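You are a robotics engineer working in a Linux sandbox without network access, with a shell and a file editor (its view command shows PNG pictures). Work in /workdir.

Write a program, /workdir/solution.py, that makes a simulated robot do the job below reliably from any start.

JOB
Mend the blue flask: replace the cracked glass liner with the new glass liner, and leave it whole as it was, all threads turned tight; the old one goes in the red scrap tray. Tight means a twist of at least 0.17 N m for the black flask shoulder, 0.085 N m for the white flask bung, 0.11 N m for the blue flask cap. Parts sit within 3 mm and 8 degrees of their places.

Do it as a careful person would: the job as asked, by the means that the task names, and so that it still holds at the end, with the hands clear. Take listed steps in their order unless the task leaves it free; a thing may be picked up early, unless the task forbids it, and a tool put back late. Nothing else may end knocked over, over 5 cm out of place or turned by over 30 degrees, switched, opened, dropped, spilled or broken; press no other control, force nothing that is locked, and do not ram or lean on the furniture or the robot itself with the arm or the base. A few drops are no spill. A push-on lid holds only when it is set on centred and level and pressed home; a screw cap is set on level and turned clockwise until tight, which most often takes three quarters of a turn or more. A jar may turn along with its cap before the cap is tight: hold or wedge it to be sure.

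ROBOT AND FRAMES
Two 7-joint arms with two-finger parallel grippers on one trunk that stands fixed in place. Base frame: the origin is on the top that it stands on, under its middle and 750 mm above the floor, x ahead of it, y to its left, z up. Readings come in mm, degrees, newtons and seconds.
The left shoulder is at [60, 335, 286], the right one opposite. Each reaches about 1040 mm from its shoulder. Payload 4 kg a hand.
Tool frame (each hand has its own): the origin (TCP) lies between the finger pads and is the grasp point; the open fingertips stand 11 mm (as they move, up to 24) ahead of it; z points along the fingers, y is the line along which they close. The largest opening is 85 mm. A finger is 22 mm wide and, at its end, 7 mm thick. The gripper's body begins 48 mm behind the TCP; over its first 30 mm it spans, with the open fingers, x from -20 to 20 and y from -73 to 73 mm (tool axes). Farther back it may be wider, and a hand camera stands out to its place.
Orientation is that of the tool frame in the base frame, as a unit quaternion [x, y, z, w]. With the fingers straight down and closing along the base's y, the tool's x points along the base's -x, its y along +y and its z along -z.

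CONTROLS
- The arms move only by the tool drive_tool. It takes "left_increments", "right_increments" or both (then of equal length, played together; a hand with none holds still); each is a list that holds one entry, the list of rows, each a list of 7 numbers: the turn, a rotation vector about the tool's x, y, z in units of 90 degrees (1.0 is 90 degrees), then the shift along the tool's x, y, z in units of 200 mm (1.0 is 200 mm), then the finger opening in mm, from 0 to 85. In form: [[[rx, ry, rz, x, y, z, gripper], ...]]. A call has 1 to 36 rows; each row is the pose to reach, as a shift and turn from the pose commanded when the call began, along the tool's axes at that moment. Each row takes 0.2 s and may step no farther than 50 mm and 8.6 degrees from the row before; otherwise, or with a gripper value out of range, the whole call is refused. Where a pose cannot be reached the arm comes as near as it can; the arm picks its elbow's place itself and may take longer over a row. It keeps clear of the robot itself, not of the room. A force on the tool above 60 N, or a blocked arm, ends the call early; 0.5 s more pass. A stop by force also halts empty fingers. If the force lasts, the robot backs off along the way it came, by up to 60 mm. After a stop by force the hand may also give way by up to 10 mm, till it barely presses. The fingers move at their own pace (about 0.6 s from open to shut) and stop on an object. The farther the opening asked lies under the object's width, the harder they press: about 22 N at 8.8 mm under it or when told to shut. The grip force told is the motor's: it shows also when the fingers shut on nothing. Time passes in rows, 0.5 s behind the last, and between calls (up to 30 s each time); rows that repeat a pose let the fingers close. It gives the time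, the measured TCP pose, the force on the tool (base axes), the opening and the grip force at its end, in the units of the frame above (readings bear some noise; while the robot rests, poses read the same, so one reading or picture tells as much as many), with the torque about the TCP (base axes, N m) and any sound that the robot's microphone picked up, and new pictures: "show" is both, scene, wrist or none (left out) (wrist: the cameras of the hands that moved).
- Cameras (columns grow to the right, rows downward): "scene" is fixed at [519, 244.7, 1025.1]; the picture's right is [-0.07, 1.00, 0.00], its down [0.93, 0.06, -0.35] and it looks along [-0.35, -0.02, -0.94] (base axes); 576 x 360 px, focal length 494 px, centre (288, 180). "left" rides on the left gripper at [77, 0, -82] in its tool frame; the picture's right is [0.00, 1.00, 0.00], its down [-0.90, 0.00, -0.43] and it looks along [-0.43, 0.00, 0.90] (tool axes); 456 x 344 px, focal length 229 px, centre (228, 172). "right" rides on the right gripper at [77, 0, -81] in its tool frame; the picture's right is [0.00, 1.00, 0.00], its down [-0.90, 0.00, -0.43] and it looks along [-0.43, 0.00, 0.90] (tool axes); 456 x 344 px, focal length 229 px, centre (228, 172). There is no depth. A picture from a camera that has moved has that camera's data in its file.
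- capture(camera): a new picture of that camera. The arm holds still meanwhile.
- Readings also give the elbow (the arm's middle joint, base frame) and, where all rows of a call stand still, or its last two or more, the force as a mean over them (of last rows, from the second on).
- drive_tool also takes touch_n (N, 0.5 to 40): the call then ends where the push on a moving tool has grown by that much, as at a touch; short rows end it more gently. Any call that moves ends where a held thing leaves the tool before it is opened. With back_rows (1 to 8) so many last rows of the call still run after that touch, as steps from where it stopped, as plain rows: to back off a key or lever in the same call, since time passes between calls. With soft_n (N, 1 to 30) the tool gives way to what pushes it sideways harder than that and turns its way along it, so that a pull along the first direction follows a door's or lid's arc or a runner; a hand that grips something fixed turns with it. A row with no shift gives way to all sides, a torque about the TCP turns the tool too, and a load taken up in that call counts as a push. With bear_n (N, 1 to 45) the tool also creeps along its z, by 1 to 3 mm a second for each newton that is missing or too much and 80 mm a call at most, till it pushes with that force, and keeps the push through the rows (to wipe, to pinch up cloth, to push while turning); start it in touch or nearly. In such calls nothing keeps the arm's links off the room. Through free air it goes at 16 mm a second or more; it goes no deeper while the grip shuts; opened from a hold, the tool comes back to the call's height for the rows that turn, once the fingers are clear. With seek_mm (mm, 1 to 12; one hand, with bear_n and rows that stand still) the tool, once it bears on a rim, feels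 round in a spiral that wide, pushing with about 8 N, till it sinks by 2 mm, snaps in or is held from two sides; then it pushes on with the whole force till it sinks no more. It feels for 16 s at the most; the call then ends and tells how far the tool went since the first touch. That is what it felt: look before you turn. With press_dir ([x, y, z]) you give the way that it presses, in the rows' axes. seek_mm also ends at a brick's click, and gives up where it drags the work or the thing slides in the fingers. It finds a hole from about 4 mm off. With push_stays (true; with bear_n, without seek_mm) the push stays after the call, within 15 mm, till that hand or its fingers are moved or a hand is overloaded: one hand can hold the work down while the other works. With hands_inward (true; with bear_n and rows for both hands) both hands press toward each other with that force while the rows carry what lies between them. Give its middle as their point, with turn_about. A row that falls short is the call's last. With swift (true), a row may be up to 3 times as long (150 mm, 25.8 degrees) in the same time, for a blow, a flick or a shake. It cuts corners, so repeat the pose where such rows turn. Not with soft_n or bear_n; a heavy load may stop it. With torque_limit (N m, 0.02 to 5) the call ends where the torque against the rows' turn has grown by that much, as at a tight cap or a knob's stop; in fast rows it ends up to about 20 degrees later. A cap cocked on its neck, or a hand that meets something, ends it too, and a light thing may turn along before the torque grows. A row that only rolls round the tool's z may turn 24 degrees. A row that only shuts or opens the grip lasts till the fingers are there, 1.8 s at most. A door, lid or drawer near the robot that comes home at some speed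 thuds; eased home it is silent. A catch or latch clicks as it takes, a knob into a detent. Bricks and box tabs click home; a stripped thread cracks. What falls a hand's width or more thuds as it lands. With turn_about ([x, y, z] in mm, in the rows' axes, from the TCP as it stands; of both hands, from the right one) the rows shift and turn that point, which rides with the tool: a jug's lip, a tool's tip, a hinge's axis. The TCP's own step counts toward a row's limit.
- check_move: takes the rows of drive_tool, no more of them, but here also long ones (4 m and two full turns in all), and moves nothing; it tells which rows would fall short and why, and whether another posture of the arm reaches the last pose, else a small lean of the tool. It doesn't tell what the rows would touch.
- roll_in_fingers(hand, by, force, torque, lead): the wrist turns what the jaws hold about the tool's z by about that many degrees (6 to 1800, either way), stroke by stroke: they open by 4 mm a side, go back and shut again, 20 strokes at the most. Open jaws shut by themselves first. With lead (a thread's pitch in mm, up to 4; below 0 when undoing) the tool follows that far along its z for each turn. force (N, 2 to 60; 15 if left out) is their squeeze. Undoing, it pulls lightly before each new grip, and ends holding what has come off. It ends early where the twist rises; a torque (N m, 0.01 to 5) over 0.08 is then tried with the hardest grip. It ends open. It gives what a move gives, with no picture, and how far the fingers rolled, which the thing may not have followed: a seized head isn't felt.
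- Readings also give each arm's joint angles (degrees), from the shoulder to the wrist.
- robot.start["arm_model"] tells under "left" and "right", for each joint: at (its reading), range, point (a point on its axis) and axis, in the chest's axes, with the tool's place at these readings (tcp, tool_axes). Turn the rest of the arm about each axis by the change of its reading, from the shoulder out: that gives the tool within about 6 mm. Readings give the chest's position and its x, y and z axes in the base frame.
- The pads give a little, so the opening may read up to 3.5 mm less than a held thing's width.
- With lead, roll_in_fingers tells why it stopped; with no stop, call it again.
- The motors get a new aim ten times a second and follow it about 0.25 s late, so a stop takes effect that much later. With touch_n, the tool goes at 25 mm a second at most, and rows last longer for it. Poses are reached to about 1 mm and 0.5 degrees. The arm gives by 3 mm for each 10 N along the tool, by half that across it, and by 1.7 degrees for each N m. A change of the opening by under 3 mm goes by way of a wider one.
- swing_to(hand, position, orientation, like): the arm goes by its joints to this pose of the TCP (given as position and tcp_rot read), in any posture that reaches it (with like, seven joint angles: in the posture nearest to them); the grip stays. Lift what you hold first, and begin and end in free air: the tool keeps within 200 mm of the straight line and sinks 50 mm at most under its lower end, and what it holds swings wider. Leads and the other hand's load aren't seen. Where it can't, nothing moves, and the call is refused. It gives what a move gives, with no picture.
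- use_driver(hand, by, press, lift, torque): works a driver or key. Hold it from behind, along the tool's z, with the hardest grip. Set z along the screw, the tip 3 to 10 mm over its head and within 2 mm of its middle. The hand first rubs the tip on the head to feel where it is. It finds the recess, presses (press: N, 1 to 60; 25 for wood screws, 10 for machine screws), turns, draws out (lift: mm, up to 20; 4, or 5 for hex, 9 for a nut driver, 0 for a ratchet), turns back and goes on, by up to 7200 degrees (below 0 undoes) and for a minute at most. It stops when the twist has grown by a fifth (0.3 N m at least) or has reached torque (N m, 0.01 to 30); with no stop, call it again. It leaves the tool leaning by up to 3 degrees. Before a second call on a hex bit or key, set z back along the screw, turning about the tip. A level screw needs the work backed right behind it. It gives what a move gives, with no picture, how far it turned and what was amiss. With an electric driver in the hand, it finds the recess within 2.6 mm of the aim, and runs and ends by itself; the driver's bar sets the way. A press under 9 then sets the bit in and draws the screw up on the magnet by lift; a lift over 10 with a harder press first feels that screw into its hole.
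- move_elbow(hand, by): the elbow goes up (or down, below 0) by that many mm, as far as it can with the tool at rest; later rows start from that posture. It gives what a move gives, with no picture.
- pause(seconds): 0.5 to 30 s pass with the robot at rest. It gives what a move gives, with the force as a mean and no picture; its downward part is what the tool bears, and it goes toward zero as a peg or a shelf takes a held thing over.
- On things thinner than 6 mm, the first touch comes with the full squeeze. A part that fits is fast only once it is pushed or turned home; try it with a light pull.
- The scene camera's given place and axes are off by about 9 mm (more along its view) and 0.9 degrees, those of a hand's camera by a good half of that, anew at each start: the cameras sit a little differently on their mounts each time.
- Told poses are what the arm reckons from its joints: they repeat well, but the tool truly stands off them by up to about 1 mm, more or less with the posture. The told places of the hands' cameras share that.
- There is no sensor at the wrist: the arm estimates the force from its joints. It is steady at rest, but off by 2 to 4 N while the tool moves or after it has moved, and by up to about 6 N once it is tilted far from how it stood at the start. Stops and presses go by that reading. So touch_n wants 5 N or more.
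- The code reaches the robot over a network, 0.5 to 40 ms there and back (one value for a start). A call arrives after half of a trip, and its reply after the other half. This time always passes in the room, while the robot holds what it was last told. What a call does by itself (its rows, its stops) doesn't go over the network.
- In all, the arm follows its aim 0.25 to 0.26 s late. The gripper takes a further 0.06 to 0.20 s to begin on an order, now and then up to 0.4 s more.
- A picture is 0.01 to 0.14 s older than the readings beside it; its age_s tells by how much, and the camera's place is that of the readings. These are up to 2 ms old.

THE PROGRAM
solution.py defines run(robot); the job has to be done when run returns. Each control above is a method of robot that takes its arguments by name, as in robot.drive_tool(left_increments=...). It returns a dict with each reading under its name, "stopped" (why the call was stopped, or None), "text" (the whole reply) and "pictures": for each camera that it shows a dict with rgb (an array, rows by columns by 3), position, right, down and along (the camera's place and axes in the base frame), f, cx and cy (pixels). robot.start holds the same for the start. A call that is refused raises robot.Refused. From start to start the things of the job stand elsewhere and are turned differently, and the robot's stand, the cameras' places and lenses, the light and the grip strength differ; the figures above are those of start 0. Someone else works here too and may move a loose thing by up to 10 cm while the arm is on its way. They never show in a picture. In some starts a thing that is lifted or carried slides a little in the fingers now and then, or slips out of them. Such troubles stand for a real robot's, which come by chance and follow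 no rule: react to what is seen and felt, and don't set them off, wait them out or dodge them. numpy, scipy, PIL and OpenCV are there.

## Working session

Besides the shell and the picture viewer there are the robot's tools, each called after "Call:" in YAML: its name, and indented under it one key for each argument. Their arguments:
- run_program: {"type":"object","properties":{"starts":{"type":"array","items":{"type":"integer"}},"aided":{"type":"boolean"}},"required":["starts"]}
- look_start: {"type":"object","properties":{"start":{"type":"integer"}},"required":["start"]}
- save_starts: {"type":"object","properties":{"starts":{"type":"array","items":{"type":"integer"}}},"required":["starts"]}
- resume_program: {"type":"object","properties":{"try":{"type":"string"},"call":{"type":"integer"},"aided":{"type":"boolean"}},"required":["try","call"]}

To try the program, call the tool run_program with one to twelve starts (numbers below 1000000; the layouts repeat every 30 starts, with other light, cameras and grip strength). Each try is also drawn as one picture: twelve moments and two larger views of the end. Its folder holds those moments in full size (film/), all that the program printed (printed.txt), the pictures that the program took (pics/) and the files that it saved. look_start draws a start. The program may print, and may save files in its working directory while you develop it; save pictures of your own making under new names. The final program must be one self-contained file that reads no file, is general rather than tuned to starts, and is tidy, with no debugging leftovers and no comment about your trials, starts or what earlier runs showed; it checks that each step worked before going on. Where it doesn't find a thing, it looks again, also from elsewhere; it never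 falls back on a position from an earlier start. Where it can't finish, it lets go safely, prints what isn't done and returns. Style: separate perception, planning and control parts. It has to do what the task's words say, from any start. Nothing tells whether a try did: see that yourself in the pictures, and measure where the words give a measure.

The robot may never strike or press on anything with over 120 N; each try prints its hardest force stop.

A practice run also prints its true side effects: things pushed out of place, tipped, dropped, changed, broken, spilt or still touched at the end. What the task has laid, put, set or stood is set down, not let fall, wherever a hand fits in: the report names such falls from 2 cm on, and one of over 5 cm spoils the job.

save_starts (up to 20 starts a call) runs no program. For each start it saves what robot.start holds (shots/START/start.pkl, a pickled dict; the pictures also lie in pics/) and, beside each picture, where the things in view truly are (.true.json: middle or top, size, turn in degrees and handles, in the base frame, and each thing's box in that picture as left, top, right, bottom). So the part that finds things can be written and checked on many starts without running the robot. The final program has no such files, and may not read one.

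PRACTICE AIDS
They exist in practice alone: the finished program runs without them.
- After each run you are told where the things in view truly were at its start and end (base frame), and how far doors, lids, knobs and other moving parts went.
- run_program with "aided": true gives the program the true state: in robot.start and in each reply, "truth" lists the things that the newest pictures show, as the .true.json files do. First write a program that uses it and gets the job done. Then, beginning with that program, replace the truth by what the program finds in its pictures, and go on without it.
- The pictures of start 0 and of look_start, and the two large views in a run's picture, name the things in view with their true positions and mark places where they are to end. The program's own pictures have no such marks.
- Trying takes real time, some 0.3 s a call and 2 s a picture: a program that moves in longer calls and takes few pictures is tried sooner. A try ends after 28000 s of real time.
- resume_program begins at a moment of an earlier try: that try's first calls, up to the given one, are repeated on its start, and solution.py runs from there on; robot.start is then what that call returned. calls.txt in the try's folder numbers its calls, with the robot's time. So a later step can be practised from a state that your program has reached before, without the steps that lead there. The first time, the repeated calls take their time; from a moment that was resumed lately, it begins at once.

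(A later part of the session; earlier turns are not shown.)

```bash
cd /workdir; cat src/c_planning.py src/d_control.py
```

```text
# ----------------------------------------------------------------------------
# Planning
# ----------------------------------------------------------------------------

UPPER_ARM, FOREARM, WRIST_TO_TCP = 420.8, 314.4, 309.5
FOLDED, STRETCHED = 252.0, 728.0        # shoulder to wrist
WRIST_BEND = 112.0
# The wrist's roll runs out where the hand camera is toward the arm's own foot,
# so a yaw is counted from the bearing of the arm and kept within this range.
ROLL_RANGE = (-310.0, -50.0)
# At rest an arm leans its elbow back, so that the other one can work right in front of it.
REST_JOINTS = [-7.0, -12.0, 44.0, 88.0, 9.0, 101.0, -13.0]
SAFE_GAP = 6.0
SHUT, WIDE = 0.0, 85.0
# Heights of the TCP: over the flask, with a liner in the hand, and over everything.
CRUISE, HOIST, ALOFT = 235.0, 330.0, 420.0

MAST = [((0, 0, 0), (0, 0, 80), 48), ((-80, 0, 105), (50, 0, 105), 30),
        ((-10, 0, 110), (-165, 0, 730), 24)]
MAST_RING = Post(np.array([-45.0, 0.0]), 60.0, 0.0)     # looks much like a liner's mouth

# An upright line on which a hand works, and the things that it may come near there.
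Stand = namedtuple("Stand", "xy heights opening ignore", defaults=((),))


def height_to_carry(load):
    """The height of the TCP at which a load passes over the open flask."""
    return min(HOIST, max(CRUISE, 200.0 + load.hang)) if load else CRUISE


def camera_at(pose):
    return pose.point + attitude(pose.yaw, pose.lean) @ (77.0, 0.0, -82.0)


def hand_spheres(point, axes, opening, load=None):
    """The hand and what hangs from it, as (centres, radii)."""
    fingers = [(0, side * y, z, radius) for side in (-1, 1) for y, z, radius in (
        (opening / 2 + 2, 8, 11), (opening / 2 + 10, -18, 16), (opening / 4 + 36, -58, 24))]
    body = [(0, 0, -100, 44), (-22, 0, -115, 34), (0, 0, -150, 42), (0, 0, -200, 42),
            (0, 0, -255, 48), (0, 0, -310, 52)]
    cameras = [(82, 0, -100, 25), (58, 28, -163, 24), (58, -28, -163, 24)]
    spheres = np.array(fingers + body + cameras, float)
    centres, radii = point + spheres[:, :3] @ axes.T, spheres[:, 3]
    drops = np.arange(load.hang - load.radius, 0.0, -25.0) if load else np.zeros(0)
    return (np.vstack([centres, point - drops[:, None] * UP]),
            np.append(radii, [load.radius for _ in drops]))


def gap_to_capsules(centres, radii, capsules):
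    a, b, thick = (np.array(column, float) for column in zip(*capsules))
    line, offset = b - a, centres[:, None] - a
    part = np.clip((offset * line).sum(-1) / np.maximum((line * line).sum(-1), 1e-9), 0, 1)
    gaps = np.linalg.norm(offset - part[..., None] * line, axis=-1) - thick - radii[:, None]
    return float(gaps.min())


def gap_to_posts(centres, radii, posts):
    """posts: rows of x, y, radius and height of things that stand on the bench."""
    if not len(posts):
        return math.inf
    aside = np.linalg.norm(centres[:, None, :2] - posts[:, :2], axis=-1) - posts[:, 2]
    above = centres[:, None, 2] - posts[:, 3]
    gaps = np.where(aside > 0, np.hypot(aside, np.maximum(above, 0)), np.maximum(aside, above))
    return float((gaps - radii[:, None]).min())


def longest_run(values, passes):
    """The longest unbroken run of values that pass a test."""
    runs, count = ndimage.label([passes(value) for value in values])
    return values[runs == 1 + np.argmax(np.bincount(runs)[1:])] if count else values[:0]


class Arm:
    """What one arm can reach, with its elbow held high."""

    def __init__(self, side, start):
        model = start["arm_model"][side]
        self.outward = 1.0 if side == "left" else -1.0
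        self.foot = (np.array(model["point"][0]) + start["chest position"])[:2]
        self.shoulder = at(self.foot, model["point"][1][2] + start["chest position"][2])

    def bearing(self, xy):
        return bearing(np.asarray(xy)[:2] - self.foot)

    def yaws(self, xy, step=10.0):
        """The yaws that the wrist allows over a place."""
        return self.bearing(xy) + np.arange(ROLL_RANGE[0], ROLL_RANGE[1] + 1, step)

    def rest(self):
        """A pose high up and out of the other arm's way."""
        direction = 65.0 * self.outward
        return Pose(at(self.foot + 260.0 * heading(direction), 450.0), direction - 180.0)

    def elbow(self, wrist):
        line = wrist - self.shoulder
        span = np.clip(np.linalg.norm(line), FOLDED - 40, STRETCHED)
        along = line / np.linalg.norm(line)
        across = UP - along * along[2]
        across /= max(np.linalg.norm(across), 1e-6)
        ahead = (UPPER_ARM ** 2 - FOREARM ** 2 + span ** 2) / (2 * span)
        return self.shoulder + along * ahead + across * math.sqrt(UPPER_ARM ** 2 - ahead ** 2)

    def slack(self, point, axes):
        """How far a pose lies inside the arm's reach; below 0 it is outside."""
        wrist = point - WRIST_TO_TCP * axes[:, 2]
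        span = distance(wrist, self.shoulder)
        forearm = wrist - self.elbow(wrist)
        bend = math.degrees(math.acos(np.clip(forearm @ axes[:, 2] / np.linalg.norm(forearm), -1, 1)))
        return min(span - FOLDED, STRETCHED - span, 3.0 * (WRIST_BEND - bend))

    def eased(self, pose):
        """(point, axes) of a pose, tipped toward or away from the arm just enough to be in reach."""
        axes = attitude(pose.yaw, pose.lean)
        hinge = at(heading(self.bearing(pose.point) + 90.0), 0.0)
        for angle in sorted(np.arange(-30.0, 30.1, 0.5), key=abs):
            tipped = Rotation.from_rotvec(angle * hinge, degrees=True).as_matrix() @ axes
            if self.slack(pose.point, tipped) >= 0:
                return pose.point, tipped
        return pose.point, axes

    def links(self, pose):
        """Upper arm, forearm and hand as capsules."""
        wrist = at(pose.point, pose.point[2] + WRIST_TO_TCP)
        elbow = self.elbow(wrist)
        return [(self.shoulder, elbow, 46.0), (elbow, wrist, 50.0), (wrist, pose.point, 90.0)]


class Planner:
    """Chooses arms, grips, places and paths among the things that are known to be there."""

    def __init__(self, start):
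        self.arms = {side: Arm(side, start) for side in ("left", "right")}
        self.resting = {side: arm.links(arm.rest()) for side, arm in self.arms.items()}
        self.fixtures = MAST + [(at(arm.foot, 0.0), arm.shoulder, 50.0) for arm in self.arms.values()]
        self.things = {}
        self.clutter = np.zeros((0, 4))

    def place_of(self, name):
        return self.things[name][0].xy

    def posts(self, ignore=()):
        return [post for name, group in self.things.items() if name not in ignore for post in group]

    def sides_by_distance(self, xy):
        return sorted(self.arms, key=lambda side: distance(self.arms[side].foot, xy))

    def take_clutter(self, clutter):
        """Keep the clutter that is none of the known things."""
        for post in self.posts() + [Post(np.array(foot[:2]), size + 20.0, 0.0) for foot, _, size in self.fixtures]:
            clutter = clutter[np.linalg.norm(clutter[:, :2] - post.xy, axis=1) > post.radius + 10.0]
        self.clutter = clutter

    def mark_taken(self, name):
        """Something else stands on the place that was kept for a load."""
        self.things[f"something at {self.place_of(name)}"] = [Post(self.place_of(name), 50.0, 60.0)]
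        del self.things[name]

    def gap(self, side, point, axes, opening, ignore=(), load=None):
        """The least gap from the hand to the robot and the known things, the other arm at rest."""
        centres, radii = hand_spheres(point, axes, opening, load)
        robot = self.fixtures + self.resting["right" if side == "left" else "left"]
        posts = np.reshape([(*post.xy, post.radius, post.top) for post in self.posts(ignore)], (-1, 4))
        return min(gap_to_capsules(centres, radii, robot), gap_to_posts(centres, radii, posts))

    def room(self, point, axes, opening, load=None):
        """The least gap from the hand to the clutter."""
        near = np.abs(self.clutter[:, :2] - point[:2]).max(1) < 170.0
        return gap_to_posts(*hand_spheres(point, axes, opening, load), self.clutter[near])

    def grade(self, side, stand, yaw, lean=0.0):
        """The lesser of slack and spare gap at a stand; below 0 it cannot be worked."""
        axes = attitude(yaw, lean)
        return min(min(self.arms[side].slack(at(stand.xy, z), axes),
                       self.gap(side, at(stand.xy, z), axes, stand.opening, stand.ignore) - SAFE_GAP)
                   for z in stand.heights)

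    def best_yaw(self, side, stand, lean=0.0):
        """(grade, room, yaw) for the yaw that leaves the hand most space at a stand."""
        arm, lowest = self.arms[side], at(stand.xy, min(stand.heights))
        options = [(self.grade(side, stand, yaw, lean),
                    self.room(lowest, attitude(yaw, lean), stand.opening), yaw)
                   for yaw in arm.yaws(stand.xy)]
        return max(options, key=lambda option: (
            option[0] >= 0, 2.0 * min(option[0], 30.0) + min(option[1], 30.0)
            - 0.05 * abs(option[2] - arm.bearing(stand.xy) + 180.0)))

    def yaw_at(self, side, stand, lean=0.0):
        grade, _, yaw = self.best_yaw(side, stand, lean)
        if grade < -SAFE_GAP:
            raise Failure(f"the {side} hand has no room to work at {np.round(stand.xy)}")
        return yaw

    def yaw_like(self, side, stand, wanted):
        """The workable yaw at which the fingers close most nearly as they do at a wanted one."""
        lowest = at(stand.xy, min(stand.heights))
        yaws = [yaw for yaw in self.arms[side].yaws(stand.xy, 5.0) if self.grade(side, stand, yaw) >= 0]
        roomy = [yaw for yaw in yaws if self.room(lowest, attitude(yaw), stand.opening) >= 0]
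        usual = self.yaw_at(side, stand)
        return min(roomy or yaws or [usual],
                   key=lambda yaw: abs(wrapped(2.0 * (yaw - wanted))) + 0.05 * abs(yaw - usual))

    def stroke(self, side, stand, widest=120.0):
        """(low, high): the yaws between which a hand turns a thread, or None."""
        arm = self.arms[side]
        yaws = longest_run(arm.yaws(stand.xy, 5.0), lambda yaw: self.grade(side, stand, yaw) >= 0)[1:-1]
        if len(yaws) < 7:
            return None
        half = min(yaws[-1] - yaws[0], widest) / 2
        middle = np.clip(arm.bearing(stand.xy) - 180.0, yaws[0] + half, yaws[-1] - half)
        return middle - half, middle + half

    def turner(self, stand):
        """The side that turns a thread most easily."""
        def ease(side):
            stroke = self.stroke(side, stand)
            if stroke is None:
                return -math.inf
            slack = self.arms[side].slack(at(stand.xy, min(stand.heights)), attitude(stroke[0]))
            return stroke[1] - stroke[0] + 2.0 * min(slack, 50.0)

        side = max(self.sides_by_distance(stand.xy), key=ease)
        if ease(side) == -math.inf:
            raise Failure("no hand can turn the flask's top")
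        return side

    def carrier(self, sides, load, *stands):
        """(side, lean) for a hand that works at all the stands with one lean."""
        options = [(min(30.0, *(self.best_yaw(side, stand, lean)[0] for stand in stands)), side, lean)
                   for side in sides for lean in ((0.0,) if load.drum else (0.0, 8.0, 16.0, 24.0))]
        grade, side, lean = max(options, key=lambda option: (option[0] >= 0, option[0] - 1.3 * option[2]))
        if grade < -SAFE_GAP:
            raise Failure(f"no hand can carry {load.name} from where it is")
        return side, lean

    def parking(self, side, load, near):
        """A free place on the mapped bench where a hand can set a load down, or None."""
        arm = self.arms[side]
        places = grid(*MAPPED).reshape(-1, 2)
        spans = np.linalg.norm(places - arm.foot, axis=1)
        places = places[(spans > 275.0) & (spans < 660.0) & (places[:, 0] > arm.foot[0])]
        free = cKDTree(self.clutter[:, :2]).query(places)[0]
        cost = np.linalg.norm(places - near, axis=1) - 2.0 * np.minimum(free, 100.0)
        for post in self.posts():
            apart = np.linalg.norm(places - post.xy, axis=1)
            free = np.minimum(free, apart - max(post.radius, 45.0))
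        if NEW_LINER.name in self.things:
            cost -= 1.5 * np.minimum(np.linalg.norm(places - self.place_of(NEW_LINER.name), axis=1), 220.0)
        for spare in (30.0, 16.0):
            roomy = free > load.radius + spare
            for xy in places[roomy][np.argsort(cost[roomy])][:80]:
                grade, room, _ = self.best_yaw(side, Stand(xy, (load.hang, 120.0), load.opening))
                if grade >= 10.0 and room >= 10.0:
                    return xy
        return None

    def viewpoints(self, side, xy, z):
        """Three poses from which a hand sees a place from different sides, or none."""
        arm = self.arms[side]

        def free(pose):
            point, axes = arm.eased(pose)
            return (arm.slack(point, axes) >= 0 and axes[2, 2] < -0.95
                    and self.gap(side, point, axes, WIDE) >= SAFE_GAP)

        for ahead in (0.0, 30.0, 60.0, 90.0):
            point = at(xy + (ahead, 0.0), z)
            yaws = longest_run(arm.yaws(point), lambda yaw: free(Pose(point, yaw)))
            if len(yaws) >= 8:
                return [Pose(point, yaw) for yaw in np.linspace(yaws[0], yaws[-1], 3)]
        return []

    def lookouts(self, side, xy):
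        """High poses that overlook an arm's part of the bench, those that face a place first."""
        arm = self.arms[side]
        poses = [Pose(at(arm.foot + radius * heading(direction), ALOFT), direction - 180.0 + roll)
                 for direction in range(-70, 71, 35) for radius, roll in ((340.0, 0.0), (260.0, -120.0), (260.0, 120.0))]
        return sorted((pose for pose in poses
                       if self.grade(side, Stand(pose.point[:2], (ALOFT,), WIDE), pose.yaw) >= 0),
                      key=lambda pose: distance(camera_at(pose)[:2] + 300.0 * heading(pose.yaw), xy))

    def path(self, side, begin, end, height, opening, ignore=(), load=None):
        """Poses that rise to a height, cross over and sink again."""
        arm = self.arms[side]
        keep_off = min(230.0, *(distance(pose.point[:2], arm.foot) for pose in (begin, end)))
        rolls = [pose.yaw - arm.bearing(pose.point) for pose in (begin, end)]

        def on_the_way(part, turning, level, bulge):
            first, last = (at(pose.point, max(level, pose.point[2])) for pose in (begin, end))
            point = first + part * (last - first) + (bulge * math.sin(math.pi * part), 0.0, 0.0)
            stretch = max(1.0, keep_off / distance(point[:2], arm.foot))
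            point = at(arm.foot + (point[:2] - arm.foot) * stretch, point[2])
            return Pose(point, arm.bearing(point) + np.interp(part, turning, rolls),
                        np.interp(part, turning, (begin.lean, end.lean)))

        def crowding(poses):
            spots = [arm.eased(pose) for pose in poses]
            return sum(3.0 * max(0.0, 20.0 - self.gap(side, *spot, opening, ignore, load))
                       + max(0.0, -self.room(*spot, opening, load)) for spot in spots)

        best = None
        for level, bulge in ((height, 0.0), (height, 50.0), (height, 110.0), (max(height, HOIST), 0.0)):
            for turning in ((0.0, 1.0), (0.0, 0.1), (0.9, 1.0), (0.4, 0.6)):
                parts = np.union1d(np.linspace(0.0, 1.0, 11), np.linspace(*turning, 9))
                poses = [on_the_way(part, turning, level, bulge) for part in parts]
                cost = crowding(poses) / len(poses)
                if cost == 0.0:
                    return poses + [end]
                cost += 0.02 * (bulge + level - height) + 0.5 * (turning != (0.0, 1.0))
                if best is None or cost < best[0]:
                    best = cost, poses
        return best[1] + [end]
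# ----------------------------------------------------------------------------
# Control
# ----------------------------------------------------------------------------

MAX_CALLS = 1500
MAX_ROWS, ROW_SHIFT, ROW_TURN = 36, 40.0, 8.0


class Link:
    """The calls to the robot and its latest readings."""

    def __init__(self, robot):
        self.robot = robot
        self.readings = dict(robot.start)
        self.calls_left = MAX_CALLS

    def call(self, name, **arguments):
        self.calls_left -= 1
        if self.calls_left < 0:
            raise Failure("the job takes far too long")
        try:
            reply = getattr(self.robot, name)(**arguments)
        except self.robot.Refused as refusal:
            raise Failure(f"the robot refused {name}: {refusal}") from None
        self.readings.update(reply)
        return reply

    def look(self, camera, lens=None):
        return View(self.call("capture", camera=camera)["pictures"][camera], lens)


class Hand:
    """Moves one hand.  `pose` is where it is meant to be; rows count from `aim`."""

    def __init__(self, link, planner, side):
        self.link, self.planner, self.side = link, planner, side
        self.arm = planner.arms[side]
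        self.lens = Lens()
        self.opening, self.load, self.at_rest = WIDE, None, False
        self.offset = np.zeros(2)       # from the TCP to the axis of the load, at yaw 0
        self.aim, self.pose = (self.point, self.axes), Pose(self.point, self.yaw)

    def reading(self, name):
        return self.link.readings[f"{self.side}_{name}"]

    @property
    def point(self):
        return np.array(self.reading("position"), float)

    @property
    def axes(self):
        return Rotation.from_quat(self.reading("tcp_rot")).as_matrix()

    @property
    def yaw(self):
        """The measured yaw, counted as the wrist has wound it."""
        wound = self.arm.bearing(self.point) - self.arm.outward * self.reading("joint angles")[6] - 180.0
        return wound + wrapped(bearing(self.axes[:, 1]) - 90.0 - wound)

    def take_reading(self):
        """Go on from where the hand is measured to be."""
        self.aim, self.pose = (self.point, self.axes), Pose(self.point, self.yaw, self.pose.lean)

    def over(self, xy, z):
        """The pose that brings the load's axis, or else the TCP, over a place."""
        return self.pose._replace(point=at(xy - rotated(self.offset, self.pose.yaw), z))

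    def holds(self, load):
        return load.widths[0] <= self.reading("grip_width") <= load.widths[1]

    def check_load(self):
        if self.load and not self.holds(self.load):
            lost, self.load = self.load, None
            raise Lost(self, lost, "slipped out of the fingers")

    def look(self):
        return self.link.look(self.side, self.lens)

    def look_from(self, pose):
        self.travel(pose, min(pose.point[2], HOIST))
        return self.look()

    # -- rows

    def play(self, rows, **options):
        """Run rows of a turn (degrees) and a shift (mm); gives the reason if they were cut short."""
        self.at_rest = False
        rows = [[*map(float, np.divide(turn, 90.0)), *map(float, np.divide(shift, 200.0)), self.opening]
                for turn, shift in rows]
        stopped = self.link.call("drive_tool", **{f"{self.side}_increments": [rows]}, **options)["stopped"]
        if stopped:
            self.take_reading()
        return stopped

    def stay(self, rows=1, **options):
        return self.play([(np.zeros(3), np.zeros(3))] * rows, **options)

    def move(self, poses, step=ROW_SHIFT, **options):
        """Run through poses on straight lines; gives the reason if that was cut short."""
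        spots = stepped(self.aim, [self.arm.eased(pose) for pose in poses], step)
        while spots:
            point, axes = self.aim
            rows = [(turn_between(axes, to), axes.T @ (place - point)) for place, to in spots]
            count = next((k for k, row in enumerate(rows) if np.linalg.norm(row[0]) > 170.0), len(rows))
            count = min(count, MAX_ROWS)
            stopped = self.play(rows[:count], **options)
            if stopped:
                return stopped
            self.aim, spots = spots[count - 1], spots[count:]
        self.pose = poses[-1]
        return None

    # -- moves in free air

    def follow(self, route, tolerance=1.0, step=ROW_SHIFT):
        """Follow the poses that route() gives, and make sure that the last one is reached."""
        for _ in range(4):
            poses = route()
            stopped = self.move(poses + poses[-1:], step)
            self.check_load()
            if not stopped:
                return self.settle(tolerance)
            if "left the tool" not in stopped:
                break
        raise Failure(f"the {self.side} arm is held up on its way: {stopped}")

    def settle(self, tolerance):
        """Make up for the miss of the last move; for only a part of it where it is small."""
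        point, axes = self.aim
        for _ in range(5):
            shift, turn = self.point - point, turn_between(axes, self.axes)
            if np.linalg.norm(shift * (1.0, 1.0, 0.6)) <= tolerance and np.linalg.norm(turn) <= tolerance + 0.3:
                return
            part = 0.6 if np.linalg.norm(shift) < 1.5 else 1.0
            self.aim = point + part * shift, axes @ Rotation.from_rotvec(part * turn, degrees=True).as_matrix()
            self.move([self.pose] * 2)
        if distance(self.point, point) > tolerance + 3.0:
            self.take_reading()
            raise Failure(f"the {self.side} hand does not get to {point.round()}")

    def go(self, pose, tolerance=1.0, step=ROW_SHIFT):
        self.follow(lambda: [pose], tolerance, step)

    def rise(self, z, step=ROW_SHIFT):
        self.go(self.pose._replace(point=at(self.pose.point, z)), 2.5, step)

    def travel(self, pose, height, ignore=(), tolerance=2.5):
        """Go to a pose by way of a safe height, and arrive with the elbow up."""
        opening = max(self.opening, self.reading("grip_width"))
        self.follow(lambda: self.planner.path(self.side, self.pose, pose, height, opening, ignore, self.load),
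                    tolerance)
        sag = self.arm.elbow(self.point - WRIST_TO_TCP * self.axes[:, 2])[2] - self.reading("elbow")[2]
        if sag > 40.0:
            self.link.call("move_elbow", hand=self.side, by=float(sag))
            self.settle(tolerance)

    def rest(self):
        """Fold the arm out of the way, in the posture that the planner counts on."""
        if self.at_rest:
            return
        self.travel(self.arm.rest(), 380.0, tolerance=5.0)
        if np.abs(np.subtract(self.reading("joint angles"), REST_JOINTS)).max() > 25.0:
            with suppress(Failure):
                self.link.call("swing_to", hand=self.side, position=self.point.tolist(),
                               orientation=list(self.reading("tcp_rot")), like=REST_JOINTS)
            self.take_reading()
        self.at_rest = True

    # -- moves in touch

    def lower(self, z, step, expected=None, touch=7.0):
        """Sink to a height; gives the height at which something was met, or None.

        A touch away from the expected height counts once it is felt a second time.
        """
        def above(height):
            return line._replace(point=at(line.point, height))

        line, met = self.pose, expected
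        for _ in range(6):
            stopped = self.move([above(z)], step, touch_n=touch)
            self.check_load()
            if not stopped:
                return None
            self.pose = above(self.point[2])
            if "left the tool" in stopped:
                continue
            if met is not None and abs(self.point[2] - met) < 2.0:
                break
            met = self.point[2]
            self.move([above(met + 4.0)], 4.0)
            step = min(step, 2.0)
        return self.pose.point[2]

    def grip(self, opening):
        self.opening, self.load, self.offset = float(opening), None, np.zeros(2)
        if self.stay():
            self.stay()

    def take(self, load, xy=None):
        """Set the fingers on a load that stands at a place; tells whether they hold it."""
        self.grip(load.hold)
        if self.holds(load):
            ahead = 0.0 if xy is None or load.hold else (xy - self.point[:2]) @ heading(self.pose.yaw)
            self.load, self.offset = load, np.array([ahead, 0.0])
        return self.load is not None

    def twist(self, by, push, step=12.0, **options):
        """Turn anticlockwise about the upright tool while it pushes; gives the reason of a stop."""
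        turns = np.linspace(0.0, -by, math.ceil(abs(by) / step) + 1)[1:] if by else np.zeros(7)
        stopped = self.play([((0.0, 0.0, turn), np.zeros(3)) for turn in turns], bear_n=push, **options)
        self.take_reading()
        return stopped

    def bear(self, push):
        self.twist(0.0, push)

    def let_go(self, opening):
        """Ease off a push, then open the fingers."""
        if self.reading("wrist_force")[2] > 12.0:
            self.bear(3.0)
        self.grip(opening)

    def roll(self, yaw):
        """Raise the open hand a little and turn it about the upright tool."""
        by = yaw - self.pose.yaw
        turns = np.linspace(0.0, -by, math.ceil(abs(by) / 20.0) + 1)
        self.play([((0.0, 0.0, turn), (0.0, 0.0, -8.0)) for turn in turns])
        self.take_reading()


def stepped(origin, spots, step):
    """(point, axes) along straight lines through spots, no two farther apart than a row."""
    rows = []
    for point, axes in spots:
        turn = turn_between(origin[1], axes)
        count = max(1, math.ceil(distance(point, origin[0]) / step), math.ceil(np.linalg.norm(turn) / ROW_TURN))
        rows += [(origin[0] + part * (point - origin[0]),
                  origin[1] @ Rotation.from_rotvec(part * turn, degrees=True).as_matrix())
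                 for part in np.arange(1, count + 1) / count]
        origin = point, axes
    return rows
```

```bash
cd /workdir; cat src/e_search.py
```

```text
# ----------------------------------------------------------------------------
# Looking for things
# ----------------------------------------------------------------------------

class Scout:
    """Moves the cameras about, and tells the planner what they have found."""

    def __init__(self, link, planner):
        self.link, self.planner = link, planner
        self.hands = {side: Hand(link, planner, side) for side in planner.arms}
        self.flask_axis = {}        # as each hand has measured it
        self.overview = []

    def hand(self, side):
        """A hand to work with, once the other one is out of its way."""
        for other in self.hands.values():
            if other.side != side:
                other.rest()
        return self.hands[side]

    def search(self, what, spot, views, near, sides):
        """Add pictures from one place after another until spot(views) finds something."""
        found = spot(views) if views else None
        for side in sides:
            for pose in self.planner.lookouts(side, near):
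                if found is not None:
                    return found
                if all(distance(view.told_place, camera_at(pose)) > 25.0 for view in views):
                    views.append(self.hand(side).look_from(pose))
                    found = spot(views)
        if found is None:
            raise Failure(f"{what} is nowhere to be seen")
        return found

    def survey(self):
        """Find the flask, the new liner and the tray, and map the rest of the bench."""
        views = [View(self.link.readings["pictures"]["scene"])]
        for hand in sorted(self.hands.values(), key=lambda hand: -hand.arm.outward * hand.point[1]):
            hand.rest()
        views.append(self.link.look("scene"))
        xy = self.search(FLASK, spot_flask, views, (0.0, 0.0), list(self.hands))
        self.planner.things[FLASK] = flask_posts(xy, CAP.top)
        for side in self.planner.sides_by_distance(xy):
            self.study_flask(side)
        if not self.flask_axis:
            raise Failure("the flask cannot be made out from close by")
        xy = self.planner.place_of(FLASK)
        self.find_liner(NEW_LINER, self.overview, xy, (250.0, 480.0))
        self.find_tray(self.overview, xy, (250.0, 520.0), list(self.flask_axis))
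        self.map_clutter()

    def study_flask(self, side):
        """Measure the flask's axis from all round, and with it how the hand's camera sits."""
        xy, views = self.planner.place_of(FLASK), []
        for z, order in ((HOIST, 1), (CRUISE, -1)):
            for pose in self.planner.viewpoints(side, xy, z)[::order]:
                views.append(self.hand(side).look_from(pose))
            if not views:
                return
            places = grid(xy, 110.0, 4.0)
            xy, _ = peak(places, sum(drum_likeness(view, CAP, places) for view in views))
            xy, share = fit_outline(views, CAP, xy, calibrate=True)
            if share < 0.25:
                return
            self.planner.things[FLASK] = flask_posts(xy, CAP.top)
        self.flask_axis[side] = xy
        self.overview += views

    def look_round(self, hand, xy, z=CRUISE):
        """Pictures of a place from several sides."""
        poses = self.planner.viewpoints(hand.side, xy, z)
        return [hand.look_from(pose) for pose in poses[::1 if poses and hand.pose.yaw < poses[1].yaw else -1]]

    def study_neck(self, hand):
        """Pictures of the open flask.  Its axis is taken anew: the case has play in its holder."""
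        hand.grip(span_of(BUFFER))
        views = self.look_round(hand, self.flask_axis[hand.side])
        xy = sight_mouth(views, NECK_TOP, self.flask_axis[hand.side])
        print("DBG neck", xy)
        if xy is not None:
            self.flask_axis[hand.side] = xy
        return views

    def buffer_perch(self, hand):
        """How the buffer ring rests on the neck, or None."""
        views = self.study_neck(hand)
        return find_perch(views, BUFFER_RING, self.flask_axis[hand.side])

    def map_clutter(self):
        self.planner.take_clutter(clutter_of(self.overview, self.planner.fixtures))

    def find_liner(self, load, views, near, reach):
        def spot(views):
            elsewhere = self.planner.posts([load.name]) + [MAST_RING]
            return spot_liner(views, near, reach, elsewhere, clutter_of(views, self.planner.fixtures))

        sides = [side for side in self.planner.sides_by_distance(near) if side in self.flask_axis]
        self.planner.things[load.name] = posts_of(load, self.search(load.name, spot, views, near, sides))

    def find_tray(self, views, near, reach, sides):
        xy = self.search(TRAY, lambda views: spot_tray(views, near, reach), views, near, sides)
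        self.planner.things[TRAY] = posts_of(OLD_LINER, xy)

    def find_again(self, hand, load, near):
        """Look for a load that has come to stand somewhere on the bench, beginning near a place."""
        def spot(views):
            return spot_drum(views, lowered(load.drum, load.seat), near, 300.0, flask)

        views, flask = self.look_round(hand, near, HOIST), self.planner.things[FLASK][1:]
        if load.drum is None:
            return self.find_liner(load, views, near, 300.0)
        self.planner.things[load.name] = posts_of(load, self.search(load.name, spot, views, near, [hand.side]))

    def find_parking(self, side, load):
        """Pick a free place on the bench for a load, and keep it free."""
        def spot(_):
            self.map_clutter()
            return self.planner.parking(side, load, near)

        near = self.planner.place_of(FLASK)
        unseen = (near + self.planner.arms[side].foot + (300.0, 0.0)) / 2
        self.planner.things[load.name] = posts_of(
            load, self.search(f"a free place for {load.name}", spot, self.overview, unseen, [side]))
```

```bash
cd /workdir; cat src/f_job.py
```

```text
# ----------------------------------------------------------------------------
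# The job
# ----------------------------------------------------------------------------

THREAD_TURN, THREAD_RISE = 540.0, 5.0
RISEN = 2.0             # a shoulder that stands so much higher is no longer tight
# Fingers that shut on the cap at this height can then bear on the shoulder's ledge.
# A hard push there keeps the case from turning along in its holder.
CAP_GRIP, HARD_PUSH, LIGHT_PUSH = TOP.seat + TOP.hang, 40.0, 7.0
SHOULDER_GRIP = 159.5
SHOULDER_TWIST, CAP_TWIST = 0.28, 0.16
FINGERTIPS = 23.5       # how far nearly shut fingers reach beyond the TCP
# Offsets at which a part that catches on an edge is tried again, the nearest first.
HOPS = np.array([(0.0, 0.0)] + [radius * heading(angle + 30.0 * (radius == 2.3))
                                for radius in (1.3, 2.3, 3.0) for angle in (180, 0, 60, 240, 120, 300)])


class Job:
    """The steps of the repair.  Each can be begun anew after a part has gone astray."""

    def __init__(self, robot):
        self.link = Link(robot)
        self.planner = Planner(robot.start)
        self.scout = Scout(self.link, self.planner)
        self.turner = self.tight_height = None
        self.top_loose = False
        self.where = {load.name: FLASK for load in (TOP, SEALS, BUFFER, OLD_LINER)} | {NEW_LINER.name: BENCH}

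    def steps(self):
        return [("find the things", self.prepare),
                ("take the top off", self.remove_top),
                ("take the upper rings off", self.remove_seals),
                ("take the buffer ring off", self.remove_buffer),
                ("put the cracked liner in the scrap tray", self.scrap_old_liner),
                ("put the new liner in", self.insert_new_liner),
                ("put the buffer ring back", self.refit_buffer),
                ("put the upper rings back", self.refit_seals),
                ("put the top back", self.refit_top),
                ("screw the shoulder tight", self.tighten_shoulder),
                ("make sure that the cap is tight", self.tighten_cap)]

    def carry_out(self, step):
        """Do a step; where a part goes astray, find it and begin again."""
        for _ in range(6):
            try:
                return step()
            except Lost as lost:
                print(f"Looking again: {lost}.")
                self.recover(lost.hand, lost.load)
        raise Failure("a part keeps going astray")

    def recover(self, hand, load):
        """Find out where a load has gone."""
        near = hand.point[:2]
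        hand.grip(load.opening)
        hand.rise(max(CRUISE, hand.point[2]))
        hand.grip(span_of(load))
        if load is OLD_LINER and distance(near, self.planner.place_of(TRAY)) < 25.0:
            self.where[load.name] = TRAY
        elif distance(near, self.axis(hand)) < 40.0 and on_flask(
                self.scout.look_round(hand, self.axis(hand)), load, self.axis(hand)):
            self.where[load.name] = FLASK
        else:
            self.scout.find_again(hand, load, near)
            self.where[load.name] = BENCH

    def give_up(self):
        """Set down what is held and fold the arms away, as far as that can be done."""
        self.link.calls_left = 100
        for hand in self.scout.hands.values():
            with suppress(Failure):
                if hand.load:
                    hand.rise(height_to_carry(hand.load), 10.0)
                    self.park(hand)
            with suppress(Failure):
                if hand.load:
                    hand.lower(hand.load.hang - 5.0, 5.0)
                if not hand.at_rest:
                    hand.let_go(hand.load.opening if hand.load else max(hand.opening, TOP.opening))
                    hand.rest()

    def prepare(self):
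        self.scout.survey()
        self.turner = self.planner.turner(self.at_flask(TOP, SHOULDER_GRIP, CAP_GRIP + THREAD_RISE))
        for load in (TOP, SEALS, BUFFER):
            self.scout.find_parking(self.turner, load)

    # -- places

    def at_flask(self, load, *heights):
        heights = heights or (load.seat + load.hang - 5.0, 215.0)
        return Stand(self.planner.place_of(FLASK), heights, span_of(load), (FLASK,))

    def on_bench(self, load, name):
        return Stand(self.planner.place_of(name), (load.hang, load.hang + 90.0), span_of(load), (name,))

    def flask_reaches(self, top):
        self.planner.things[FLASK] = flask_posts(self.planner.place_of(FLASK), top)

    def axis(self, hand):
        return self.scout.flask_axis[hand.side]

    def on_axis(self, hand, z):
        return hand.over(self.axis(hand), z)

    # -- moves at the flask

    def over_flask(self, hand, load, lean=0.0, yaw=None):
        """Bring a hand over the flask's axis."""
        height = height_to_carry(hand.load)
        if yaw is None:
            yaw = self.planner.yaw_at(hand.side, self.at_flask(load), lean)
        hand.travel(Pose(at(self.axis(hand), height), yaw, lean), height)

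    def reach_down(self, hand, z):
        """Sink the open fingers along the flask's axis."""
        hand.go(self.on_axis(hand, 215.0))
        if hand.lower(z, 5.0) is not None:
            raise Failure("the fingers do not pass over the flask")
        hand.settle(1.0)

    def take_off(self, hand, load):
        if not hand.take(load):
            raise Lost(hand, load, "is not between the fingers")

    def insert(self, hand, begin, seated, play, hops, wriggle=0.0):
        """Lower the load into its seat; tells whether it went in.

        Where its edge catches, it is turned clockwise by `wriggle` and then tried a little aside.
        """
        yaw = hand.pose.yaw
        for hop in hops:
            hand.pose = hand.pose._replace(yaw=yaw)
            hand.go(hand.over(self.axis(hand) + hop, begin), 0.7, 5.0)
            met = hand.lower(seated - 8.0, 3.0, seated)
            print("DBG insert", hop.round(1), met, seated)
            if wriggle and met is not None and met >= seated + play:
                hand.twist(-wriggle, 10.0, 4.0)
                met = hand.point[2]
                print("DBG wriggle", met)
            if met is None or met < seated + play:
                return True
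            begin = met + 5.0
            hand.rise(begin, 5.0)
        return False

    def press(self, hand, opening, top, turn=0.0, touch=10.0):
        """Push on the neck or its rings with the fingertips; gives the height that holds them up."""
        stand = self.at_flask(SEALS)
        hand.grip(opening)
        self.over_flask(hand, SEALS, yaw=self.planner.yaw_like(
            hand.side, stand, self.planner.yaw_at(hand.side, stand) + turn))
        hand.go(self.on_axis(hand, 205.0), 0.7)
        hand.lower(top + FINGERTIPS - 9.0, 3.0, top + FINGERTIPS, touch)
        reached = hand.point[2] - FINGERTIPS
        print("DBG press", opening, reached, top)
        if opening > 2.0 * NECK_RADIUS:
            hand.grip(span_of(BUFFER))
        hand.rise(215.0, 12.0)
        return reached

    # -- moves at the bench

    def set_down(self, hand, name, floor=0.0, fit=lambda xy: True):
        """Stand the load on the place that is kept for it, if that is fit; tells whether it did."""
        load, lean = hand.load, hand.pose.lean
        stand, z = self.on_bench(load, name), load.hang + floor
        yaw = self.planner.yaw_at(hand.side, stand, lean)
        hand.travel(Pose(at(stand.xy - rotated(hand.offset, yaw), z + 50.0), yaw, lean),
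                    height_to_carry(load), (name,))
        if not fit(stand.xy):
            return False
        met = hand.lower(z - 7.0, 4.0, z)
        print("DBG set down", load.name, met, z)
        if met is not None and met > z + 20.0:
            return False
        hand.grip(load.opening)
        hand.rise(CRUISE)
        return True

    def park(self, hand):
        """Stand the load on a free place on the bench."""
        load = hand.load
        for _ in range(3):
            if load.name not in self.planner.things:
                self.scout.find_parking(hand.side, load)
            if self.set_down(hand, load.name):
                self.where[load.name] = BENCH
                return
            self.planner.mark_taken(load.name)
        raise Failure(f"there is no place to stand {load.name}")

    def carrier(self, load):
        """(hand, lean) to bring a load from the bench to the flask."""
        sides = sorted(self.scout.flask_axis, key=lambda side: side != self.turner)
        side, lean = self.planner.carrier(sides, load, self.on_bench(load, load.name), self.at_flask(
            load, load.seat + load.hang, CASE.top + load.hang + 15.0))
        return self.scout.hand(side), lean

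    def hover(self, hand, load, lean):
        """Bring the open fingers over a load; gives its exact place."""
        stand = self.on_bench(load, load.name)
        xy, yaw = stand.xy, self.planner.yaw_at(hand.side, stand, lean)
        hand.grip(span_of(load))
        sighted = None if load.drum else sight_mouth(self.scout.look_round(hand, xy), LINER_HEIGHT, xy)
        hand.travel(Pose(at(xy, CRUISE), yaw, lean), CRUISE)
        for reach, z in ((45.0 if load.drum else 14.0, CRUISE), (8.0, height_of(load) + 45.0)):
            hand.go(Pose(at(xy, z), yaw, lean), 2.5)
            xy = locate_load(hand.look(), load, xy, reach)
            if xy is None:
                raise Lost(hand, load, "is not where it was")
        print("DBG hover", load.name, xy.round(1), sighted)
        return sighted if sighted is not None and distance(sighted, xy) < 5.0 else xy

    def grip_standing(self, hand, load, xy):
        """Sink the fingers from just over a load, and grip it."""
        hand.go(hand.over(xy, height_of(load) + 35.0))
        if hand.lower(load.hang, 5.0) is None:
            hand.settle(0.8)
            if hand.take(load, xy):
                return
        raise Lost(hand, load, "is not between the fingers")

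    def pick_up(self, hand, load, lean):
        """Take a load from the bench."""
        xy = self.hover(hand, load, lean)
        self.planner.things[load.name] = posts_of(load, xy)
        if load.opening != hand.opening:
            hand.grip(load.opening)
        self.grip_standing(hand, load, xy)
        if load is SEALS:
            # A grip centres the rings one way; a second one across it does so the other way.
            xy = hand.point[:2]
            hand.grip(load.opening)
            hand.rise(height_of(load) + 35.0)
            hand.go(hand.pose._replace(yaw=self.planner.yaw_like(
                hand.side, self.on_bench(load, load.name), hand.pose.yaw + 90.0)), 2.5)
            self.grip_standing(hand, load, xy)
        hand.rise(load.hang + 30.0, 10.0)
        del self.planner.things[load.name]

    def fetch(self, hand, load, lean=0.0):
        """Bring a load from the bench over the flask."""
        self.pick_up(hand, load, lean)
        self.see_load(hand)
        self.over_flask(hand, load, lean)
        self.see_load(hand)

    def see_load(self, hand):
        """Make sure by a picture of a ring that is held from inside: the fingers do not feel it."""
        load = hand.load
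        if load.hold:
            hand.rise(CRUISE)
            held = lowered(load.drum, load.seat + load.hang - hand.point[2])
            if not ring_shows(hand.look(), held, hand.point[:2], 2.0):
                raise Lost(hand, load, "is not on the fingers")

    # -- the thread

    def stroke(self):
        return self.planner.stroke(self.turner, self.at_flask(TOP, SHOULDER_GRIP, CAP_GRIP + THREAD_RISE))

    def regrip(self, hand, yaw, z):
        """Take the top anew, at another yaw and height."""
        hand.let_go(TOP.opening)
        hand.roll(yaw)
        hand.go(self.on_axis(hand, z)._replace(yaw=yaw))
        hand.grip(SHUT)

    def bear_on_ledge(self, hand, yaw, rise=0.0):
        """Hold the cap and push on the shoulder's ledge; gives how far that is above its tight place."""
        for _ in range(3):
            self.regrip(hand, yaw, CAP_GRIP + 2.0 + rise)
            hand.bear(HARD_PUSH)
            if hand.reading("grip_width") < 2.0 * CAP.radius + 2.0 and hand.point[2] > SHOULDER_GRIP + 2.0:
                self.tight_height = self.tight_height or hand.point[2]
                print("DBG ledge", hand.point[2], self.tight_height)
                return hand.point[2] - self.tight_height
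        raise Failure("the fingertips find no hold on the shoulder")

    def run_out(self, hand, turned, until):
        """Turn the shoulder anticlockwise by its own wall, stroke by stroke."""
        low, high = self.stroke()
        while turned < until:
            self.regrip(hand, low, SHOULDER_GRIP + THREAD_RISE * min(turned / THREAD_TURN, 1.0))
            hand.twist(high - low, LIGHT_PUSH)
            turned += high - low

    def unscrew(self, hand):
        """Break the shoulder's thread loose and run it out, till the shoulder has risen."""
        low, high = self.stroke()
        rise = self.bear_on_ledge(hand, low)
        for _ in range(3):
            turned = 0.0
            if rise < RISEN:
                turned = min(high - low, 90.0)
                hand.twist(turned, HARD_PUSH)
            self.run_out(hand, turned, THREAD_TURN + 140.0)
            rise = self.bear_on_ledge(hand, low, THREAD_RISE / 2)
            if rise >= RISEN:
                return
        raise Failure("the shoulder does not come unscrewed")

    def lift_top(self, hand):
        """Lift the unscrewed top; where the flask comes along, stand it back.  Tells whether it is off."""
        self.regrip(hand, sum(self.stroke()) / 2, CAP_GRIP + THREAD_RISE)
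        self.take_off(hand, TOP)
        hand.rise(CAP_GRIP + 55.0, 6.0)
        hand.rise(300.0)
        if ring_shows(hand.look(), LIP_SEAL, self.axis(hand), 5.0):
            return True
        if not self.insert(hand, 225.0, CAP_GRIP + THREAD_RISE, 9.0, HOPS):
            raise Failure("the flask does not go back into its holder")
        hand.grip(TOP.opening)
        return False

    # -- the buffer ring on the neck

    def strip_buffer(self, hand, tilt):
        """Draw the seated buffer ring up and off the neck; tells whether the hand has it.

        It yields as it clears the neck, and does so later where it is tipped a little.
        It is then squeezed shut as it lies on the rim.
        """
        def tipped(z):
            return Pose(at(self.axis(hand), z) - reach * attitude(yaw, lean)[:, 2], yaw, lean)

        hand.grip(46.0)
        self.over_flask(hand, BUFFER)
        reach, yaw = 16.5, hand.pose.yaw
        lean = max((tilt, -tilt), key=lambda lean: self.planner.grade(hand.side, self.at_flask(BUFFER), yaw, lean))
        on_rim = self.on_axis(hand, NECK_TOP + FINGERTIPS + 0.3)
        self.reach_down(hand, BUFFER.seat + 4.0 + reach)
        hand.grip(34.5)
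        hand.move([tipped(NECK_TOP - 7.0)], 8.0)
        hand.move([tipped(NECK_TOP + 8.0)] * 2)
        if hand.move([on_rim] * 2):
            hand.move([on_rim] * 2)
        hand.pose = on_rim
        print("DBG strip", lean, hand.point[2], hand.reading("grip_width"))
        if not hand.take(BUFFER):
            if hand.reading("grip_width") > 2.0 * NECK_RADIUS:
                hand.lower(NECK_TOP + 19.0, 3.0)
            hand.grip(46.0)
        print("DBG stripped", hand.point[2], hand.reading("grip_width"))
        hand.rise(215.0, 12.0)
        return hand.load is not None

    def unhook_buffer(self, hand, perch):
        """Take the cocked buffer ring off by its high side; tells whether the hand has it."""
        load, wall = BUFFER_BY_WALL, (BUFFER_RING.radius + BUFFER_RING.bore) / 2
        xy = perch.middle[:2] - (wall * heading(perch.tilt)[0] - 3.0) * heading(perch.toward)
        hand.grip(load.opening)
        self.over_flask(hand, load, yaw=self.planner.yaw_like(hand.side, self.at_flask(load), perch.toward + 90.0))
        hand.go(hand.over(xy, 210.0))
        hand.lower(NECK_TOP + FINGERTIPS + 1.5, 3.0, touch=6.0)
        if hand.take(load):
            hand.offset = rotated(BUFFER_RING.bore * heading(perch.toward), -hand.pose.yaw)
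        else:
            hand.grip(load.opening)
        hand.rise(215.0, 5.0)
        return hand.load is not None

    def free_buffer(self, hand, perch, turn):
        """Push a buffer ring that hangs level down the neck; put a cocked one on the bench."""
        if not perch.tilt:
            self.press(hand, 36.5, BUFFER_RING.top, turn)
        elif self.unhook_buffer(hand, perch):
            self.park(hand)

    def drop_buffer_on(self, hand):
        """Bring the buffer ring over the neck till the fingertips meet the rim, and let it slide down."""
        load = BUFFER_BY_BORE
        rim = self.press(hand, load.hold, NECK_TOP, touch=7.0)
        if abs(rim - NECK_TOP) > 4.0:
            raise Failure("the new liner does not stand at its height")
        self.scout.study_neck(hand)
        self.fetch(hand, load)
        if not self.insert(hand, rim + FINGERTIPS + 8.0, rim + FINGERTIPS, 1.2, 0.7 * HOPS):
            raise Failure("the buffer ring does not pass over the neck")
        hand.grip(9.0)
        self.where[load.name] = FLASK
        hand.rise(215.0, 5.0)

    # -- taking apart

    def remove_top(self):
        hand = self.scout.hand(self.turner)
        for _ in range(3):
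            if self.where[TOP.name] == BENCH:
                return self.flask_reaches(LIP_SEAL.top)
            hand.grip(TOP.opening)
            self.over_flask(hand, TOP, yaw=self.stroke()[0])
            self.reach_down(hand, CAP_GRIP + THREAD_RISE)
            if self.top_loose:
                self.run_out(hand, THREAD_TURN, THREAD_TURN + 60.0)
            else:
                self.unscrew(hand)
            self.top_loose = True
            if self.lift_top(hand):
                self.flask_reaches(LIP_SEAL.top)
                return self.park(hand)
            self.top_loose = False
        raise Failure("the top does not come off")

    def remove_seals(self):
        if self.where[SEALS.name] == FLASK:
            hand = self.scout.hand(self.turner)
            hand.grip(SEALS.opening)
            self.over_flask(hand, SEALS)
            self.reach_down(hand, SEALS.seat + SEALS.hang)
            self.take_off(hand, SEALS)
            hand.rise(215.0, 8.0)
            self.park(hand)

    def remove_buffer(self):
        hand = self.scout.hand(self.turner)
        for attempt in range(8):
            if self.where[BUFFER.name] == BENCH:
                return
            perch = self.scout.buffer_perch(hand)
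            if perch is None:
                raise Lost(hand, BUFFER, "is not on the neck")
            if not is_seated(perch):
                self.free_buffer(hand, perch, 60.0 * attempt)
            elif self.strip_buffer(hand, (6.0, 7.5, 9.0)[attempt % 3]):
                self.park(hand)
        raise Failure("the buffer ring does not come off")

    def scrap_old_liner(self):
        load = OLD_LINER
        if self.where[load.name] == TRAY:
            return
        source = (self.on_bench(load, load.name) if self.where[load.name] == BENCH
                  else self.at_flask(load, load.seat + load.hang, 240.0, HOIST))
        side, lean = self.planner.carrier(list(self.scout.flask_axis), load, source, self.on_bench(load, TRAY))
        hand = self.scout.hand(side)
        if self.where[load.name] == BENCH:
            self.pick_up(hand, load, lean)
        else:
            hand.grip(load.opening)
            self.over_flask(hand, load, lean)
            self.reach_down(hand, load.seat + load.hang)
            self.take_off(hand, load)
            hand.rise(HOIST, 12.0)
        self.flask_reaches(CASE.top)
        for _ in range(3):
            if self.set_down(hand, TRAY, TRAY_FLOOR, lambda xy: in_tray(hand.look(), xy)):
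                self.where[load.name] = TRAY
                return
            near = self.planner.place_of(TRAY)
            self.scout.find_tray(self.scout.look_round(hand, near, HOIST), near, 250.0, [side])
        raise Failure("the cracked liner finds no place in the tray")

    # -- putting together

    def insert_new_liner(self):
        load = NEW_LINER
        if self.where[load.name] == BENCH:
            hand, lean = self.carrier(load)
            self.fetch(hand, load, lean)
            if not self.insert(hand, CASE.top + load.hang + 10.0, load.seat + load.hang, 12.0, HOPS):
                raise Failure("the new liner does not go into the case")
            hand.grip(load.opening)
            self.where[load.name] = FLASK
            hand.rise(215.0)
        self.flask_reaches(LIP_SEAL.top)

    def refit_buffer(self):
        for attempt in range(10):
            if self.where[BUFFER.name] == BENCH:
                hand, _ = self.carrier(BUFFER_BY_BORE)
                self.drop_buffer_on(hand)
            elif not attempt:
                hand = self.scout.hand(self.turner)
            perch = self.scout.buffer_perch(hand)
            if perch is None:
                raise Lost(hand, BUFFER, "is not on the neck")
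            if is_seated(perch):
                return
            self.free_buffer(hand, perch, 60.0 * attempt)
        raise Failure("the buffer ring does not slide down the neck")

    def refit_seals(self):
        hand, seated = None, SEALS.seat + SEALS.hang
        for _ in range(6):
            if self.where[SEALS.name] == FLASK:
                break
            hand, _ = self.carrier(SEALS)
            self.scout.study_neck(hand)
            self.fetch(hand, SEALS)
            hand.go(self.on_axis(hand, NECK_TOP + SEALS.hang + 3.5), 0.5)
            met = hand.lower(seated - 7.0, 2.0, seated)
            print("DBG seals", met)
            if met is None or met < seated + 6.0:
                hand.grip(SEALS.opening)
                self.where[SEALS.name] = FLASK
            hand.rise(215.0, 6.0 if hand.load else ROW_SHIFT)
            if hand.load:
                self.park(hand)
        else:
            raise Failure("the upper rings do not go on the neck")
        hand = hand or self.scout.hand(self.turner)
        if not any(abs(self.press(hand, 27.0, LIP_SEAL.top, turn) - LIP_SEAL.top) < 2.0 for turn in (0, 60, 120)):
            raise Failure("the lip seal does not sit down on the neck")

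    def refit_top(self):
        if self.where[TOP.name] == BENCH:
            hand, _ = self.carrier(TOP)
            self.fetch(hand, TOP)
            # A top that stays caught on the last ring is let go there: it drops in as it is turned.
            seated = CAP_GRIP + THREAD_RISE
            if not (self.insert(hand, LIP_SEAL.top + TOP.hang + 8.0, seated, 3.0, 0.55 * HOPS[:5], 20.0)
                    or self.insert(hand, hand.point[2], seated, 9.0, HOPS, 20.0)):
                raise Failure("the top does not go over the rings")
            hand.grip(TOP.opening)
            self.where[TOP.name] = FLASK
            hand.rise(CRUISE)
        self.flask_reaches(CAP.top + THREAD_RISE)

    def tighten_shoulder(self):
        hand = self.scout.hand(self.turner)
        low, high = self.stroke()
        hand.grip(TOP.opening)
        self.over_flask(hand, TOP, yaw=high)
        self.reach_down(hand, CAP_GRIP + THREAD_RISE)
        for turned in np.arange(0.0, THREAD_TURN - 250.0, high - low):
            self.regrip(hand, high, CAP_GRIP + THREAD_RISE * (1.0 - turned / THREAD_TURN))
            hand.twist(low - high, LIGHT_PUSH)
        for _ in range(math.ceil(THREAD_TURN / (high - low)) + 3):
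            rise = self.bear_on_ledge(hand, high)
            stopped = hand.twist(low - high, HARD_PUSH, 8.0, torque_limit=SHOULDER_TWIST)
            print("DBG tighten", rise, high - hand.pose.yaw, stopped, hand.reading("wrist_torque"))
            if stopped and high - hand.pose.yaw < 15.0:
                if rise >= RISEN:
                    raise Failure("the shoulder jams before it is as far down as it was")
                return
        raise Failure("the shoulder does not come tight")

    def tighten_cap(self):
        """Turn the cap alone, with the fingertips clear of the shoulder."""
        hand = self.scout.hand(self.turner)
        low, high = self.stroke()
        for push in (20.0, 24.0, 28.0, 32.0):
            self.regrip(hand, high, CAP_GRIP + 8.0)
            hand.bear(push)
            stopped = hand.twist(max(low - high, -45.0), push, 4.0, torque_limit=CAP_TWIST)
            print("DBG cap", push, hand.point[2], high - hand.pose.yaw, stopped, hand.reading("wrist_torque"))
            if stopped:
                break
        else:
            raise Failure("the cap is not felt to come tight")
        hand.let_go(TOP.opening)
        hand.rise(CRUISE)
        hand.rest()
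        self.link.look("scene")  # DBG


def run(robot):
    job = Job(robot)
    steps = job.steps()
    for done, (_, step) in enumerate(steps):
        try:
            job.carry_out(step)
        except Exception as failure:
            job.give_up()
            print(f"Stopped: {failure}. Not done: {'; '.join(name for name, _ in steps[done:])}.")
            return
    print("The flask is mended.")
```

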